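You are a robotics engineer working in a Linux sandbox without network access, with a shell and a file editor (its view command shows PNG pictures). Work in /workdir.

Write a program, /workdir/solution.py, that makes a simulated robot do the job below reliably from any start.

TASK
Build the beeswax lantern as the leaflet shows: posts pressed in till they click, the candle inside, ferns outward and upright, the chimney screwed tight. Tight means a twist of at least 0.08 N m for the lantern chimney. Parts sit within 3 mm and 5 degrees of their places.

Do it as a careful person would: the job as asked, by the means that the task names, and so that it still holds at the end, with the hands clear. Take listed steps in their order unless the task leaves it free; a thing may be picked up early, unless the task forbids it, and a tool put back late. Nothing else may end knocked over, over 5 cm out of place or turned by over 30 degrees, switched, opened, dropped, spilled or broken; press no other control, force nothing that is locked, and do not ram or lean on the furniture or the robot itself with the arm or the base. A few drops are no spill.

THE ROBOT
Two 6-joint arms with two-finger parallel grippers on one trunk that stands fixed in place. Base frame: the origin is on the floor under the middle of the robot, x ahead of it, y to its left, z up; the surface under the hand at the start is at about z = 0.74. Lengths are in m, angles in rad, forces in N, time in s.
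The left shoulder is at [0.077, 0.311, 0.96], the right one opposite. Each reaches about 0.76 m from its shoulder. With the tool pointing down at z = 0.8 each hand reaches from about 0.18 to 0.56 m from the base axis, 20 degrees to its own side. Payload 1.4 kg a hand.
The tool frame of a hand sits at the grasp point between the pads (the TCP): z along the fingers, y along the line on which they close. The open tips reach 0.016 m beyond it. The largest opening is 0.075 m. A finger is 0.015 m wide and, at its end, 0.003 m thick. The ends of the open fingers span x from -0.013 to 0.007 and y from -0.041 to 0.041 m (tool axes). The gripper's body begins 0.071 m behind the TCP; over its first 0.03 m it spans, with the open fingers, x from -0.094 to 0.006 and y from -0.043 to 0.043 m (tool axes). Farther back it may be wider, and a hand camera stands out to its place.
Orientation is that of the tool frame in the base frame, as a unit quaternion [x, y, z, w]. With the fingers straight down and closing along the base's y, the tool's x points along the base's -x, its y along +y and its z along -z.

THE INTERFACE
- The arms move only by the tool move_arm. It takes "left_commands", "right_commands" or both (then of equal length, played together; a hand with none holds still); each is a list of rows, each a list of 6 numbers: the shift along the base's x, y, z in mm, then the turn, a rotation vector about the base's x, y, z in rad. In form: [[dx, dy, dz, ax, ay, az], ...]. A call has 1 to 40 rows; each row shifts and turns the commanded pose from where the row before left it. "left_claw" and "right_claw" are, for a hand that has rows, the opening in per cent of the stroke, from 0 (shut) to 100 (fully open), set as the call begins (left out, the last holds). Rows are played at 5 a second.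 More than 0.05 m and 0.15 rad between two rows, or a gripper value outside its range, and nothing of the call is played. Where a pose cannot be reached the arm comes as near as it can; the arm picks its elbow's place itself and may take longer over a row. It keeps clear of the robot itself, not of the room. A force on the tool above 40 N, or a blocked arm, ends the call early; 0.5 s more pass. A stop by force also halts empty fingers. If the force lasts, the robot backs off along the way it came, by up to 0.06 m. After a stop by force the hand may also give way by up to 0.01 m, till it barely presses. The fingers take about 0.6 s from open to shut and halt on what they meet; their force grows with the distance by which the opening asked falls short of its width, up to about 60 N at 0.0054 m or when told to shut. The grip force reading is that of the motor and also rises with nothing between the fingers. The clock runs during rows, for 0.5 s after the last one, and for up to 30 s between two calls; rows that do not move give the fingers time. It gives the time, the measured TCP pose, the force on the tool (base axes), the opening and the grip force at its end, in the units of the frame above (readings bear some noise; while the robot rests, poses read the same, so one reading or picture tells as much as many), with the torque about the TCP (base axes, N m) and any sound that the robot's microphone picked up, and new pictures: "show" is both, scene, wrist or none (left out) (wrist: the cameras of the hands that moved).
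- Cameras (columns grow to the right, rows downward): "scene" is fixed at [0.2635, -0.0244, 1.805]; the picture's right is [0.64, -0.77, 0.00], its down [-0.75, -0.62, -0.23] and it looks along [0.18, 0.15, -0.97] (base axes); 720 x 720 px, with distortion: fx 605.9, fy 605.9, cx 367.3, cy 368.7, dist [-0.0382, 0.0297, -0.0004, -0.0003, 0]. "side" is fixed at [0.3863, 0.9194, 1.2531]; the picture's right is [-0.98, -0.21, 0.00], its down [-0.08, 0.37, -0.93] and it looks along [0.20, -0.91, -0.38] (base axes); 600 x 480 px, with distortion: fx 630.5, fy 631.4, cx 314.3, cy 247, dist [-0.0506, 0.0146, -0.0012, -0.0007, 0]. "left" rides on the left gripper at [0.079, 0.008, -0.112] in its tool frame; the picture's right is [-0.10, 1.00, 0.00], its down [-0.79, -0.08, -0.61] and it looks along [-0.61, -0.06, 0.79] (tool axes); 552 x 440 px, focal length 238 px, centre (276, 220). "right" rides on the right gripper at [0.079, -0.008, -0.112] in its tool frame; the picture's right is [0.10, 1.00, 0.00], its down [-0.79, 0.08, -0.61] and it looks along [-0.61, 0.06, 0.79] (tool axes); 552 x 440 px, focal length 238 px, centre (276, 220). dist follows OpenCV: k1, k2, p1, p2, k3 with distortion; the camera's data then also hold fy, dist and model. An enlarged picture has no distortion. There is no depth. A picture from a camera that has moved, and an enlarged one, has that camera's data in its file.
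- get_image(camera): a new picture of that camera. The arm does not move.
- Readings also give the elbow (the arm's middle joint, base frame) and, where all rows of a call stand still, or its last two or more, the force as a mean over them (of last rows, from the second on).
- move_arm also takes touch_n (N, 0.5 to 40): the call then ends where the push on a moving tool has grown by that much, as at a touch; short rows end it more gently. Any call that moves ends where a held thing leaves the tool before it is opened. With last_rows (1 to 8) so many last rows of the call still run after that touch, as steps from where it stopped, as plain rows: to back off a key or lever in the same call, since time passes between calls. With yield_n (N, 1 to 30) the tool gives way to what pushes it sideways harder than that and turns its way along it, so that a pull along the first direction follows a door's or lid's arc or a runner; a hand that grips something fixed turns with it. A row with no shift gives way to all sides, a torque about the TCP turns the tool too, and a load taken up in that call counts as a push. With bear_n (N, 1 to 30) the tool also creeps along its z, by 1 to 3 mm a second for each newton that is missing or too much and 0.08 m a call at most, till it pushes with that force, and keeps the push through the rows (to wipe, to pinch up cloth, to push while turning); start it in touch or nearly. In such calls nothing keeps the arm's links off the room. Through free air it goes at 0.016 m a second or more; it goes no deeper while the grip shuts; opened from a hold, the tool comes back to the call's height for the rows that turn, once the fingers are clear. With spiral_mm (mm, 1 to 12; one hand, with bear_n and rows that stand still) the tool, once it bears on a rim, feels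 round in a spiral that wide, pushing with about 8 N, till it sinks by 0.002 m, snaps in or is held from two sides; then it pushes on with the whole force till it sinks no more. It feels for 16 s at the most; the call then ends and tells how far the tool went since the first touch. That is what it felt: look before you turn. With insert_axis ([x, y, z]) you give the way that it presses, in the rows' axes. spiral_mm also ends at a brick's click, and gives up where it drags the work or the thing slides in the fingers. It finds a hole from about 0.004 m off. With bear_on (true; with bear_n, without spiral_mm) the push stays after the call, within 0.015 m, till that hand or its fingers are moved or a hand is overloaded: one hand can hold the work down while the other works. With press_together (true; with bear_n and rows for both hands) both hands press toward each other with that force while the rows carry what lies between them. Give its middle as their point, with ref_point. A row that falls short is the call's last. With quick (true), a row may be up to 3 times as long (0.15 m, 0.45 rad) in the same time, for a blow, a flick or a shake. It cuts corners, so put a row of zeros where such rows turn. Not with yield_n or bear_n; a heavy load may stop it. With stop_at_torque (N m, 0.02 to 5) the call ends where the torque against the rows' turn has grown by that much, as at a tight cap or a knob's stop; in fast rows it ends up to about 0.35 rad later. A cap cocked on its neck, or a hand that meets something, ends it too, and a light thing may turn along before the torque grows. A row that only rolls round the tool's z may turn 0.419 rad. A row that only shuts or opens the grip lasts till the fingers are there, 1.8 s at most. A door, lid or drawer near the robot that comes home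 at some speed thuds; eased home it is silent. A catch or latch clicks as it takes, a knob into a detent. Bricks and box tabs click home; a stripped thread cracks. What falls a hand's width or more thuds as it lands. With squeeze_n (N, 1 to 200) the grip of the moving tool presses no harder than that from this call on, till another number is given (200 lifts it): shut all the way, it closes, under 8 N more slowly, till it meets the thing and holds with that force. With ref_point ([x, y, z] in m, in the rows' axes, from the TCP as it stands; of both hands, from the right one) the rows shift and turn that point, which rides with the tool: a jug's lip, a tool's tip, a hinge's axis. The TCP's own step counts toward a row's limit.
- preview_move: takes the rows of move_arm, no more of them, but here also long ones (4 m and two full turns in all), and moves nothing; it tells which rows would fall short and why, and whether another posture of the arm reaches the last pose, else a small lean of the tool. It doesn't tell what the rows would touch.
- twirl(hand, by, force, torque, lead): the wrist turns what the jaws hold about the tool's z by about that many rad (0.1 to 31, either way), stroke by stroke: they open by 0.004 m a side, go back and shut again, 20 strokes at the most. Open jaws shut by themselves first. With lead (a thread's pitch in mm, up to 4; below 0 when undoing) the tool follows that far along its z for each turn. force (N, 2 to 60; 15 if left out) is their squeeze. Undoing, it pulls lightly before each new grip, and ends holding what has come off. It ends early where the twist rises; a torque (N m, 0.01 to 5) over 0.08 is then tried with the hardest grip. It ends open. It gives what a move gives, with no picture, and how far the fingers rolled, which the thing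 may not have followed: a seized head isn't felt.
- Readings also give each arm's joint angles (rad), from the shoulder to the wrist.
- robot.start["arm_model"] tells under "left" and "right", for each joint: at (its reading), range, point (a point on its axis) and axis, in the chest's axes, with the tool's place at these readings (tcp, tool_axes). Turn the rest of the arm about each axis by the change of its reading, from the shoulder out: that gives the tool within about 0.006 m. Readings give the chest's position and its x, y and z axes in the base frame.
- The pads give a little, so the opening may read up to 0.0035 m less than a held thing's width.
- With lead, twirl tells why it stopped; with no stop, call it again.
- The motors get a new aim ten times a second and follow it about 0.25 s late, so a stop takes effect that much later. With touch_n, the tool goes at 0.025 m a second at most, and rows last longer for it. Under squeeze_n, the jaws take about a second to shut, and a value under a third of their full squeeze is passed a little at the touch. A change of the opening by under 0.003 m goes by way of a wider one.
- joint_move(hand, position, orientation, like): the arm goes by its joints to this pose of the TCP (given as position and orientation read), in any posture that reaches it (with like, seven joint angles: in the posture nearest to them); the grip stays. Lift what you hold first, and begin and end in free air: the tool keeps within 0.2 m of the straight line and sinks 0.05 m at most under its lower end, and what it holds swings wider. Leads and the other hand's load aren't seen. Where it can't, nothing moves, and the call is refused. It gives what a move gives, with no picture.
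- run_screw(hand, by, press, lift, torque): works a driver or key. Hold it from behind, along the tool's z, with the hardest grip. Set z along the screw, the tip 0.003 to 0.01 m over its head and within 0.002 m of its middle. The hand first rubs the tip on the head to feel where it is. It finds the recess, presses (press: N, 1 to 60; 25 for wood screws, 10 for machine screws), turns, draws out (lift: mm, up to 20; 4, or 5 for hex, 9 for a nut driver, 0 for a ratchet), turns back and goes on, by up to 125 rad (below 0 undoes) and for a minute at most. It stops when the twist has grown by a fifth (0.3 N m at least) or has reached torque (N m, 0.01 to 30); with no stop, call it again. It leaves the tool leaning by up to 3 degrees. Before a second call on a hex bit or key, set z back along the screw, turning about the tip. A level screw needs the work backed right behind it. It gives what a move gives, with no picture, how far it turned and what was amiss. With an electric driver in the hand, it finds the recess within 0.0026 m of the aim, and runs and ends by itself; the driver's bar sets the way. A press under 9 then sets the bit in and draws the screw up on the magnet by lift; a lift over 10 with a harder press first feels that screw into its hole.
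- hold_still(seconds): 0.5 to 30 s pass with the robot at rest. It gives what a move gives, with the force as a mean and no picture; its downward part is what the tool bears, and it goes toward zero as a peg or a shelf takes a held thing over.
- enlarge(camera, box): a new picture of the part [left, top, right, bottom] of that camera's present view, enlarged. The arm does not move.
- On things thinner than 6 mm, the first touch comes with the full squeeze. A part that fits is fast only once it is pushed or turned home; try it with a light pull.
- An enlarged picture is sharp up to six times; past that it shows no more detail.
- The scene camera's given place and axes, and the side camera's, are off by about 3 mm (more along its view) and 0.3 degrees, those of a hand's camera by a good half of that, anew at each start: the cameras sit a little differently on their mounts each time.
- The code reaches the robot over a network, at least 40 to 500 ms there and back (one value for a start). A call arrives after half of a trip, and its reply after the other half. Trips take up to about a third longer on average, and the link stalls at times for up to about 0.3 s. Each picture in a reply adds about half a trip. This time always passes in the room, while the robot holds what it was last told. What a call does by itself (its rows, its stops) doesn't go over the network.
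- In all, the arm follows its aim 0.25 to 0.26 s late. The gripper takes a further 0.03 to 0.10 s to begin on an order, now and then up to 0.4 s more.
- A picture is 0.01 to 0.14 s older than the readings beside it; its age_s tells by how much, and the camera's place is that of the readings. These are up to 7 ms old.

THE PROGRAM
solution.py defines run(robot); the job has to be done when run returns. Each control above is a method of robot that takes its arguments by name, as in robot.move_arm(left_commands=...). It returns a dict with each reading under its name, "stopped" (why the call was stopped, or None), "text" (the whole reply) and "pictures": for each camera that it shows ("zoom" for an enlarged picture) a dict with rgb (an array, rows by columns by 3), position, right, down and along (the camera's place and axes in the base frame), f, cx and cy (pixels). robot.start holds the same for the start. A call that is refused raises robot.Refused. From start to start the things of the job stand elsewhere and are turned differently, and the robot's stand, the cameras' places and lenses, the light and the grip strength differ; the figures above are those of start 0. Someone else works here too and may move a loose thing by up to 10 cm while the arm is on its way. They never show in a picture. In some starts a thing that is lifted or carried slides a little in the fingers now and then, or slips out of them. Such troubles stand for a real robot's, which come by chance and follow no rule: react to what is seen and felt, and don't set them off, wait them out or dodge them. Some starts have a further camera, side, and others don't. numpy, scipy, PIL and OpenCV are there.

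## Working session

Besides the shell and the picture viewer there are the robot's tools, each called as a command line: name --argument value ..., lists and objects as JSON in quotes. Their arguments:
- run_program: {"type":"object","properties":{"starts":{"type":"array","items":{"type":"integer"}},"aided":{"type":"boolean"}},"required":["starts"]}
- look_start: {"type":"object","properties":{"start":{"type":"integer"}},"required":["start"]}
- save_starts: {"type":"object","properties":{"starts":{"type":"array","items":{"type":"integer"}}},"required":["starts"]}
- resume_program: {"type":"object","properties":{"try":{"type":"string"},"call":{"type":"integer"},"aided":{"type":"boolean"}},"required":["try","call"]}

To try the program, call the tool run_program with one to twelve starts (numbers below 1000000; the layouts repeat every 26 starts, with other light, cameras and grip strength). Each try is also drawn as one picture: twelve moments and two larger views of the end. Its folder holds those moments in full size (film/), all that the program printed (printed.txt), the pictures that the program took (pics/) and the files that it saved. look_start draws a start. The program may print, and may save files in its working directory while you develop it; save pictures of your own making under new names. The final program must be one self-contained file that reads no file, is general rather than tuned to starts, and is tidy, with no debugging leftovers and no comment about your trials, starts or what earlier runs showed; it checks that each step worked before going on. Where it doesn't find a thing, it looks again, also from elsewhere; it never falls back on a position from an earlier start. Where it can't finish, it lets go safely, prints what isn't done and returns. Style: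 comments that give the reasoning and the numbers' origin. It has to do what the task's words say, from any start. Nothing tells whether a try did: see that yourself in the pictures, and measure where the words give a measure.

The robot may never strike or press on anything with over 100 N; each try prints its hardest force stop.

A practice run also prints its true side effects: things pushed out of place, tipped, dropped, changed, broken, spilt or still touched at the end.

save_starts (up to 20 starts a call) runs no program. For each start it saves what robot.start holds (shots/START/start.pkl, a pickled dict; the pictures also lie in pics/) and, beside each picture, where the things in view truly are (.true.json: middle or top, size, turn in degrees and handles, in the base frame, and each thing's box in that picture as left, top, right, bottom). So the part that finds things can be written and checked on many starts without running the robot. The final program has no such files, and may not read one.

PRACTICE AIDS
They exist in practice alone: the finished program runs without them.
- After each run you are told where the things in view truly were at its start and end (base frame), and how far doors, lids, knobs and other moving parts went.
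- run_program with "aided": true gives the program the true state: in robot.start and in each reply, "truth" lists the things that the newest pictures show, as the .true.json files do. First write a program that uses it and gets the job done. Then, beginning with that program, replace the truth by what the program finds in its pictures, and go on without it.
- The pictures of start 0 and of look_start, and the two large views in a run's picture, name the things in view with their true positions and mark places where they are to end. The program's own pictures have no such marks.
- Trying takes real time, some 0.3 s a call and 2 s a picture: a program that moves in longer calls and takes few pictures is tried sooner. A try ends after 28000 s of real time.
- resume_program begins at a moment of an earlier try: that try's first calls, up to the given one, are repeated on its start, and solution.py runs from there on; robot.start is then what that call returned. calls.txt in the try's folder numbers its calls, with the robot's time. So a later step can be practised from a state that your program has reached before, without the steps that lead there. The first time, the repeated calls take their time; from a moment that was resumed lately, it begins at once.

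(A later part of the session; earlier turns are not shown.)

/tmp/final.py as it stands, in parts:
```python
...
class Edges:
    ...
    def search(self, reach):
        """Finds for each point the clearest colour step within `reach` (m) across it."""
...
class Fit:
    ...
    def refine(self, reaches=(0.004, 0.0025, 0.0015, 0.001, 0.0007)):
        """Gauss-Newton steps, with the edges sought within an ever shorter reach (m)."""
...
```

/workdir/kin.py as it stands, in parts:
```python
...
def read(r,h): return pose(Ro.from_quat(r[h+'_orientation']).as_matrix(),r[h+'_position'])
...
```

```bash
cd /workdir && for r in 030_start160 030_start162 030_start163 030_start176; do echo == $r; n=$(grep -n "> drag(base" runs/$r/out.txt | head -1 | cut -d: -f1); sed -n "$n,\$p" runs/$r/out.txt | grep -vE "fit |steer|> (look|travel)" | head -26 | sed 's/^ *//; s/  */ /g; s/\[ /[/g; s/lag \[[^]]*\] //' | cut -c1-130 | tail -17; done
```

```text
== 030_start160
!! TROUBLE the base slipped out of the fingers
> withdraw(left) #27
> withdraw(right) #27
#28 r [503.8 -11.9 810.9] F [0.6 1.4 -0.6] w 0.0 37.8 
> survey() #28
#29 r [165.8 -527.1 1020.2] F [1. -1. 0.5] w 0.0 38.4 
MATCH base 0.33 [559 -10 746] -98
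MATCH roof 0.82 [615 276 751] -96
MATCH candle 0.8 [286 -240 740] -90
MATCH chimney 0.72 [472 142 740] -90
MATCH pane holder 0.92 [557 -277 740] -63
MATCH post holder 0.77 [415 342 740] -95
MATCH roof rest 0.81 [555 353 740] -90
FIND base 0.9 [579 -13 746] -98
> bring_base() #30
> drag(base,.,[305 -45 740]) #30
> reach_for(right,base,grip(tilt 24)) #30
== 030_start162
#26 r [266. -45.5 779.6] F [8.7 6.5 3.1] w 0.0472 43.4 
> let_go(right,grip(tilt 12)) #26
#27 r [270.4 -40.8 781.2] F [-0.9 -1.3 -0.9] w 0.0472 44.1 
#28 r claw 0.056 [268.1 -43.9 781. ] F [-1.2 -1.2 0.4] w 0.0551 0.1 
#29 r [268.9 -42.5 799.7] F [0.4 0.4 -2.3] w 0.0551 0.0 
> withdraw(right) #29
#30 r [269.5 -41.1 808.7] F [0.3 0.1 -1.5] w 0.0551 0.1 
#33 l [166. 525.2 1020.6] F [1. -0.1 0.5] w 0.0749 0.0 
CHECKPOINT 2 33 01:14:09
> attempt(.) #33
> mount_post() #33
> bring_base() #33
> mount(post,.,0.012,(0.0006,0.0006,0.0015,0.012,0.012,0.02),(4,7,10,14,18)) #33
> fetch(post,.,.,0.04) #33
> take(left,post,grip(tilt 22)) #33
> reach_for(left,post,grip(tilt 22)) #33
#34 r [167.5 -525.6 1022.2] F [0.4 1.2 -0.9] w 0.0551 0.0 
== 030_start163
#27 l [262.3 -44.7 779.8] F [7.1 -7.2 2.4] w 0.0482 54.8 
> let_go(left,grip(tilt 12)) #27
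#28 l [265. -48.5 780.4] F [0.7 1.8 1.1] w 0.0482 54.7 
#29 l claw 0.056 [263.8 -46.7 780.3] F [0.1 1. -0.7] w 0.0551 0.1 
#30 l [263. -45.5 798.5] F [-0.2 -0.1 -2. ] w 0.0551 0.1 
> withdraw(left) #30
#31 l [262. -44.5 805.9] F [-0.2 -0.5 -1.5] w 0.0551 0.1 
#34 l [262.2 -44.6 804.6] F [0.2 0.9 -1.6] w 0.0551 0.1 
CHECKPOINT 2 34 01:13:54
> attempt(.) #34
> mount_post() #34
> bring_base() #34
> mount(post,.,0.012,(0.0006,0.0006,0.0015,0.012,0.012,0.02),(4,7,10,14,18)) #34
> fetch(post,.,.,0.04) #34
> take(left,post,grip(tilt 22)) #34
> reach_for(left,post,grip(tilt 22)) #34
#35 l claw 0.032 [364.8 284.5 938.4] F [0.7 -1. 0.8] w 0.0323 0.1 
== 030_start176
!! TROUBLE the base slipped out of the fingers
!! TROUBLE the base slipped out of the fingers
> withdraw(left) #66
#67 l [533.3 98.6 809.3] F [0.8 -0.3 -1.9] w 0.0 40.3 
> withdraw(right) #67
> survey() #67
#68 l [165.9 526.2 1020.6] F [0.9 0.8 0.6] w 0.0 40.0 
MATCH base 0.2 [553 59 744] -80
MATCH roof 0.76 [684 327 744] -90
MATCH candle 0.78 [516 -338 740] -5
MATCH chimney 0.59 [762 64 740] -90
MATCH pane holder 0.7 [500 -208 740] -71
MATCH post holder 0.57 [494 311 740] -80
FIND base 0.91 [582 67 744] -76
FIND roof rest 0.34 [220 115 740] -90
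> bring_base() #69
> drag(base,.,[378 -60 740]) #69
```

```bash
cd /workdir && for r in 030_start160 030_start176; do echo == $r; grep -nE "> drag\(base|> reach_for\(.*base|> pinch\(.*base|TROUBLE" runs/$r/out.txt | head -20 | cut -c1-100; for k in 1 2 3 4; do echo; n=$(grep -n "> pinch(.*base" runs/$r/out.txt | sed -n ${k}p | cut -d: -f1); [ -n "$n" ] && sed -n "$((n-1)),$((n+6))p" runs/$r/out.txt | grep -vE "fit |steer|> (look|travel)" | sed 's/^ *//; s/  */ /g; s/\[ /[/g; s/lag \[[^]]*\] //' | cut -c1-130 ; done; done
```

```text
== 030_start160
39:    > drag(base,.,[305 -45 740]) #14
40:      > reach_for(right,base,grip(tilt 36)) #14
52:      > pinch(right,base,grip(tilt 36)) #24
54:      !! TROUBLE the base slipped out of the fingers
55:    !! TROUBLE the base slipped out of the fingers
71:    > drag(base,.,[305 -45 740]) #30
72:      > reach_for(right,base,grip(tilt 24)) #30
83:      > pinch(right,base,grip(tilt 24)) #43
85:      !! TROUBLE the base slipped out of the fingers
86:    !! TROUBLE the base slipped out of the fingers
102:    > drag(base,.,[305 -45 740]) #49
103:      > reach_for(right,base,grip(tilt 24)) #49
114:      > pinch(right,base,grip(tilt 24)) #58
116:      !! TROUBLE the base slipped out of the fingers
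117:    !! TROUBLE the base slipped out of the fingers
133:    > drag(base,.,[305 -45 740]) #64
134:      > reach_for(right,base,grip(tilt 12)) #64
146:      > pinch(right,base,grip(tilt 12)) #74
148:      !! TROUBLE the base slipped out of the fingers
149:    !! TROUBLE the base slipped out of the fingers

#24 r [549.4 -10.1 776. ] F [2.7 2.3 3.1] w 0.061 0.1 
> pinch(right,base,grip(tilt 36)) #24
#25 r claw 0.000 [550.3 -10.2 777. ] F [-0.2 -0.7 2.9] w 0.0474 49.3 
!! TROUBLE the base slipped out of the fingers
!! TROUBLE the base slipped out of the fingers
> withdraw(left) #27
> withdraw(right) #27
#28 r [503.8 -11.9 810.9] F [0.6 1.4 -0.6] w 0.0 37.8 

#43 r [530.9 -12.6 783. ] F [-3.8 -1.7 0.5] w 0.0607 0.0 
> pinch(right,base,grip(tilt 24)) #43
#44 r claw 0.000 [532.4 -12.3 783.1] F [-3.6 -2.2 1.3] w 0.0477 49.0 
!! TROUBLE the base slipped out of the fingers
!! TROUBLE the base slipped out of the fingers
> withdraw(left) #46
> withdraw(right) #46
#47 r [461.2 -17.7 808.6] F [-0.8 -0.2 -0.8] w 0.0 38.6 

#58 r [502. -17.7 781.1] F [-0.4 -0.2 1.2] w 0.0604 0.1 
> pinch(right,base,grip(tilt 24)) #58
#59 r claw 0.000 [504.1 -17.1 781.3] F [-1.3 -0.6 2.4] w 0.0474 49.3 
!! TROUBLE the base slipped out of the fingers
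!! TROUBLE the base slipped out of the fingers
> withdraw(left) #61
> withdraw(right) #61
#62 r [440.2 -22.6 820.2] F [0. 0.2 -1.1] w 0.0 38.5 

#74 r [474.3 -17.5 783.7] F [-0.2 0.4 2.7] w 0.0608 0.0 
> pinch(right,base,grip(tilt 12)) #74
#75 r claw 0.000 [474.5 -17.9 783.5] F [-2.9 -1.7 0.9] w 0.0482 50.0 
!! TROUBLE the base slipped out of the fingers
!! TROUBLE the base slipped out of the fingers
> withdraw(left) #78
> withdraw(right) #78
#79 r [269.3 -36. 827.4] F [-1.4 -1. -0.8] w 0.0002 38.8 
== 030_start176
36:          !! TROUBLE the right hand was stopped on its way
37:        !! TROUBLE the right hand was stopped on its way
38:      !! TROUBLE the right hand was stopped on its way
39:    !! TROUBLE the right hand was stopped on its way
45:      !! TROUBLE the right hand was stopped on its way
46:    !! TROUBLE the right hand was stopped on its way
52:      !! TROUBLE the right hand was stopped on its way
53:    !! TROUBLE the right hand was stopped on its way
121:    > drag(base,.,[378 -60 740]) #48
122:      > reach_for(left,base,grip(tilt 24)) #48
136:      > pinch(left,base,grip(tilt 24)) #63
138:      !! TROUBLE the base slipped out of the fingers
139:    !! TROUBLE the base slipped out of the fingers
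155:    > drag(base,.,[378 -60 740]) #69
156:      > reach_for(left,base,grip(tilt 24)) #69
167:      > pinch(left,base,grip(tilt 24)) #78
169:      !! TROUBLE the base slipped out of the fingers
170:    !! TROUBLE the base slipped out of the fingers
186:    > drag(base,.,[378 -60 740]) #84
187:      > reach_for(left,base,grip(tilt 12)) #84

#63 l [594.4 137.4 776.6] F [-3.1 0.1 1.4] w 0.061 0.0 
> pinch(left,base,grip(tilt 24)) #63
#64 l claw 0.000 [594.2 134.5 778.7] F [2.4 -0.2 3.6] w 0.0463 50.8 
!! TROUBLE the base slipped out of the fingers
!! TROUBLE the base slipped out of the fingers
> withdraw(left) #66
#67 l [533.3 98.6 809.3] F [0.8 -0.3 -1.9] w 0.0 40.3 
> withdraw(right) #67

#78 l [564.2 112.7 780.9] F [-0.3 0.2 2.5] w 0.0604 0.0 
> pinch(left,base,grip(tilt 24)) #78
#79 l claw 0.000 [563.6 110.2 780.9] F [-1.5 1.3 2.5] w 0.0473 52.1 
!! TROUBLE the base slipped out of the fingers
!! TROUBLE the base slipped out of the fingers
> withdraw(left) #81
#82 l [485.8 56.9 814.1] F [0.9 0. -1.7] w 0.0 36.8 
> withdraw(right) #82

#94 l [527.3 80.7 786.3] F [0.8 -0.2 2.9] w 0.0602 0.1 
> pinch(left,base,grip(tilt 12)) #94
#95 l claw 0.000 [527.6 79.6 786.3] F [1.1 0.3 1.8] w 0.0493 51.0 
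#96 l [397.4 -15.4 786.6] F [9.2 2.6 3.1] w 0.0486 45.6 
#97 l [388.1 -13.4 786.9] F [9.7 0.7 3.3] w 0.0486 45.4 
> let_go(left,grip(tilt 12)) #97
#98 l [391.7 -13. 787.1] F [-1. 2.4 0.1] w 0.0486 45.4 
#99 l claw 0.056 [390.2 -12.4 787.1] F [0. 0. -0.3] w 0.0553 0.0 
```

```bash
cd /workdir && n=$(grep -n "> mount_chimney" runs/030_start163/out.txt | head -1 | cut -d: -f1); sed -n "$n,\$p" runs/030_start163/out.txt | sed 's/^ *//; s/  */ /g; s/\[ /[/g; s/lag \[[^]]*\] //' | grep -E "fit|TROUBLE|> (sight|gauge|screw|insert)" | cut -c1-140 | head -50
```

```text
fit 169 locate chimney 0.69/162 | hand [0.0, 0.1, 0.4, -0.7, 1.6, 0.1] chimney [-0.1, -1.5, 0.0, -0.3, -0.6, -0.0]
fit 170 locate chimney 0.70/162 | hand [0.0, 0.1, 0.4, -0.7, 1.6, 0.1] chimney [-0.1, -1.5, 0.0, -0.3, -0.6, -0.1]
fit 171 locate chimney 0.70/164 | hand [0.0, 0.0, 0.3, -0.3, 1.2, 0.1] chimney [-0.0, -1.5, 0.1, -0.6, -1.8, 14.3]
fit 172 locate chimney 0.63/162 | hand [0.0, 0.0, 0.1, -0.4, 0.2, 0.1] chimney [0.1, -0.1, 0.0, -0.4, -0.2, -0.0]
fit 173 locate chimney 0.63/162 | hand [0.0, 0.0, 0.1, -0.4, 0.3, 0.1] chimney [0.1, -0.1, 0.0, -0.4, -0.2, -0.0]
fit 174 locate chimney 0.64/162 | hand [0.0, 0.0, 0.1, -0.2, 1.9, 0.0] chimney [0.1, -0.1, 0.0, -0.5, -3.6, 2.2]
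> insert(right,.,0.003,(0.0006,0.0006,0.0012,0.012,0.012,0.05),0.028) #552
> sight(right,.,0.003) #554
fit 175 locate base 0.00/0 roof 0.87/406 candle 0.00/0 post 0.81/129 pane 0.00/0 | hand [1.1, -0.6, 0.7, 2.0, 1.4, 0.6] base [-0.8, 0.4, 0.1
fit 176 locate base 0.75/41 roof 0.90/180 candle 0.00/0 post 0.79/36 pane 0.00/0 | hand [-0.2, 0.2, 0.4, 0.9, 0.8, -0.5] base [0.4, 0.1, 0.0
fit 177 locate chimney 0.65/92 | chimney [1.4, -0.7, -0.1, 1.7, -41.0, -0.0]
fit 178 locate chimney 0.37/157 | chimney [10.9, -0.0, 0.5, -1.4, -24.1, 0.0]
!! TROUBLE the chimney has moved in the fingers
!! TROUBLE the chimney has moved in the fingers
!! TROUBLE the chimney has moved in the fingers
!! TROUBLE the chimney has moved in the fingers
> insert(right,.,0.003,(0.0006,0.0006,0.0012,0.012,0.012,0.05),0.028) #561
> sight(right,.,0.003) #563
fit 179 locate base 0.00/0 roof 0.88/407 candle 0.00/0 post 0.83/129 pane 0.00/0 | hand [1.0, -0.0, 0.4, 0.3, 1.0, 0.4] base [-1.8, 1.2, 0.0
fit 180 locate base 0.72/41 roof 0.87/182 candle 0.00/0 post 0.76/36 pane 0.00/0 | hand [-0.0, 0.0, 0.2, 0.8, 0.4, -0.2] base [1.4, -0.6, 0.
fit 181 locate chimney 0.65/92 | chimney [1.5, -0.7, -0.1, 1.7, -40.6, -0.0]
fit 182 locate chimney 0.55/188 | chimney [0.1, 0.1, -0.1, 2.1, 1.1, -0.0]
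fit 183 refine base 0.72/41 roof 0.87/593 candle 0.00/0 post 0.79/169 pane 0.00/0 chimney 0.57/188 | chimney [1.1, -0.8, 0.1, 2.5, -35.2, -0
> sight(right,.,0.003) #571
fit 184 locate base 0.00/0 roof 0.86/366 candle 0.00/0 post 0.84/128 pane 0.00/0 | base [-0.3, -0.1, 0.1, 0.1, 0.3, 1.4]
fit 185 locate base 0.73/44 roof 0.92/170 candle 0.00/0 post 0.80/36 pane 0.00/0 | base [0.3, 0.1, 0.0, -0.0, 0.2, -1.2]
fit 186 locate chimney 0.50/144 | chimney [-5.4, 0.6, -8.1, 3.2, 43.6, 0.0]
fit 187 locate chimney 0.82/191 | chimney [4.3, -0.5, 8.6, 0.2, -6.9, -0.1]
fit 188 refine base 0.70/44 roof 0.87/537 candle 0.00/0 post 0.83/165 pane 0.00/0 chimney 0.81/191 | chimney [-0.9, -0.0, 0.5, 0.6, 36.9, -0
> gauge(.,chimney,.) #583
fit 189 locate base 0.69/41 roof 0.85/452 candle 0.00/0 chimney 0.77/312 post 0.82/149 pane 0.00/0 | base [-0.1, 0.0, -0.0, -0.1, 0.4, -0.2]
> screw() #588
fit 190 locate base 0.00/0 roof 0.90/182 candle 0.00/0 chimney 0.82/160 post 0.00/0 pane 0.00/0 | hand [-0.6, 0.3, 0.2, 4.4, -1.0, -0.1] bas
fit 191 locate base 0.00/0 roof 0.89/174 candle 0.00/0 chimney 0.78/160 post 0.00/0 pane 0.00/0 | hand [-0.0, -0.1, 0.4, 1.2, 0.1, 0.2] base
fit 192 locate base 0.00/0 roof 0.85/223 candle 0.00/0 chimney 0.23/164 post 0.63/84 pane 0.00/0 | hand [-0.5, -0.1, -0.1, -0.7, 2.5, 0.1] b
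fit 193 locate base 0.00/0 roof 0.85/223 candle 0.00/0 chimney 0.23/164 post 0.63/84 pane 0.00/0 | hand [-0.5, -0.1, -0.1, -0.7, 2.5, 0.1] b
fit 194 locate base 0.00/0 roof 0.86/223 candle 0.00/0 chimney 0.24/164 post 0.64/84 pane 0.00/0 | hand [-0.3, -0.0, -0.1, -0.2, 1.8, 0.3] b
!! TROUBLE the chimney is not where it was
!! TROUBLE the chimney is not where it was
!! TROUBLE the chimney is not where it was
> screw() #721
fit 195 locate base 0.00/0 roof 0.71/180 candle 0.00/0 chimney 0.60/160 post 0.00/0 pane 0.00/0 | hand [-0.1, 0.0, 0.3, 5.3, 7.4, 0.1] base 
fit 196 locate base 0.00/0 roof 0.69/180 candle 0.00/0 chimney 0.61/160 post 0.00/0 pane 0.00/0 | hand [-0.1, 0.0, 0.3, 5.3, 7.4, 0.1] base 
fit 197 locate base 0.00/0 roof 0.74/180 candle 0.00/0 chimney 0.60/160 post 0.00/0 pane 0.00/0 | hand [0.0, 0.0, 0.2, 3.7, 4.9, 0.1] base [
fit 198 locate base 0.00/0 roof 0.60/171 candle 0.00/0 chimney 0.56/160 post 0.00/0 pane 0.00/0 | hand [0.1, -0.1, 0.3, 1.4, 3.0, 0.4] base 
fit 199 locate base 0.00/0 roof 0.60/171 candle 0.00/0 chimney 0.56/160 post 0.00/0 pane 0.00/0 | hand [0.3, -0.2, -0.6, 3.9, 6.6, -0.4] bas
fit 200 locate base 0.00/0 roof 0.60/171 candle 0.00/0 chimney 0.57/160 post 0.00/0 pane 0.00/0 | hand [0.0, -0.0, 0.2, 1.1, 2.2, 0.0] base 
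fit 201 locate base 0.00/0 roof 0.60/216 candle 0.00/0 chimney 0.25/150 post 0.78/84 pane 0.00/0 | hand [0.0, -0.9, 0.2, 0.1, 3.9, 2.1] base
fit 202 locate base 0.00/0 roof 0.60/216 candle 0.00/0 chimney 0.26/150 post 0.78/84 pane 0.00/0 | hand [0.0, -0.9, 0.2, 0.1, 4.0, 2.2] base
fit 203 locate base 0.00/0 roof 0.61/216 candle 0.00/0 chimney 0.24/150 post 0.78/84 pane 0.00/0 | hand [0.2, -0.0, 0.1, -0.8, 3.0, 1.8] bas
```

View /workdir/runs/030_start163/fit187.jpg

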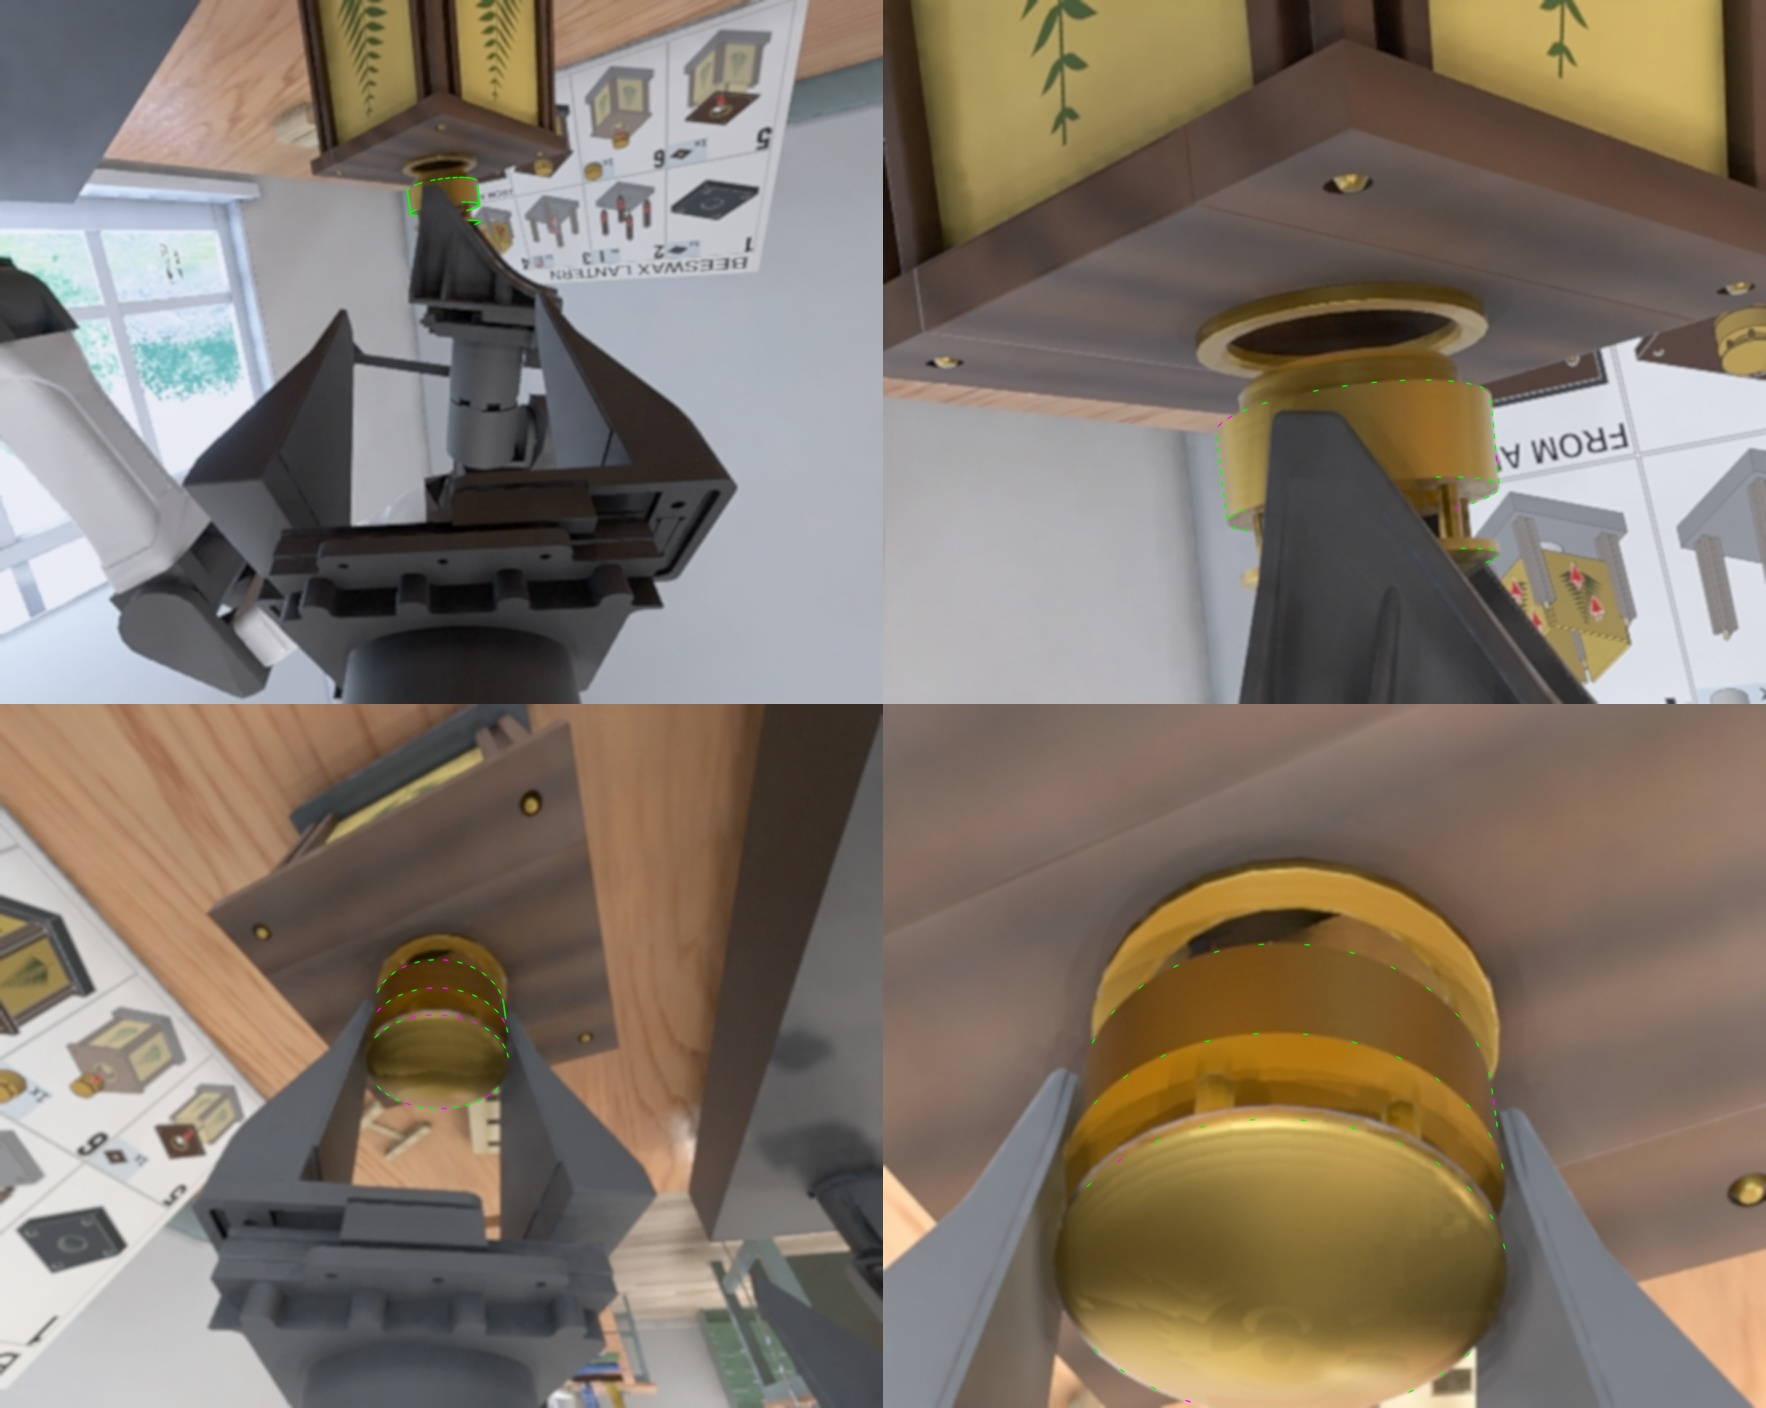

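```bash
cd /workdir && python3 - <<'E'
import re,glob
for r in sorted(glob.glob('runs/02[78]_*')+glob.glob('runs/030_*')):
    L=open(r+'/out.txt').read().split('\n'); big=[]; n=0
    for i,l in enumerate(L):
        m=re.search(r'fit (\d+) refine.*\| (post|pane|candle|roof|chimney) \[([^\]]*)\]',l)
        if m:
            n+=1; v=[float(x) for x in m.group(3).split(',')]
            if max(map(abs,v[:3]))>3: big.append((m.group(1),m.group(2),v[:3]))
    print(r,n,big[:8],[l.strip()[:60] for l in L if 'slipped' in l][:1], set(x for l in L for x in re.findall(r"heard[^']*",l)))
E
```

```text
runs/027_start7 43 [('76', 'post', [-3.2, 0.3, -1.7]), ('79', 'post', [-2.1, 0.3, -5.5]), ('85', 'post', [1.7, 0.3, -3.1]), ('153', 'pane', [-0.9, 1.1, -4.8]), ('177', 'roof', [-3.6, -0.3, -0.6])] [] {'heard: pop', 'heard: snap'}
runs/028_start105 0 [] [] set()
runs/028_start110 46 [('29', 'post', [0.6, 0.2, 9.1]), ('34', 'post', [10.3, 0.3, -11.4]), ('44', 'post', [-0.1, 0.2, 5.4]), ('49', 'post', [3.8, 0.6, -5.4]), ('100', 'post', [0.3, 0.3, -9.1]), ('159', 'pane', [4.7, -0.2, 5.0]), ('169', 'pane', [-0.3, 0.9, -4.7]), ('174', 'pane', [0.1, 0.3, -7.2])] [] {'heard: snap'}
runs/028_start117 33 [] [] {'heard: snap'}
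runs/028_start126 33 [('179', 'pane', [-4.0, -0.6, 6.0]), ('184', 'pane', [4.4, 0.9, -6.0])] [] {'heard: snap'}
runs/030_start160 50 [('41', 'post', [6.1, -1.1, -2.8]), ('46', 'post', [-5.2, 0.3, 0.0]), ('134', 'post', [0.7, 0.1, -3.5]), ('174', 'pane', [-0.5, -0.2, 3.9]), ('245', 'pane', [-12.6, -0.1, 2.3]), ('250', 'pane', [-8.4, 0.1, 1.1]), ('255', 'pane', [-10.1, -0.0, 1.6]), ('260', 'pane', [-8.9, -0.0, 1.4])] ['!! TROUBLE the base slipped out of the fingers'] {'heard: snap'}
runs/030_start162 30 [] [] {'heard: snap'}
runs/030_start163 27 [] [] {'heard: snap'}
runs/030_start176 9 [] ['!! TROUBLE the base slipped out of the fingers'] {'heard: snap'}
```

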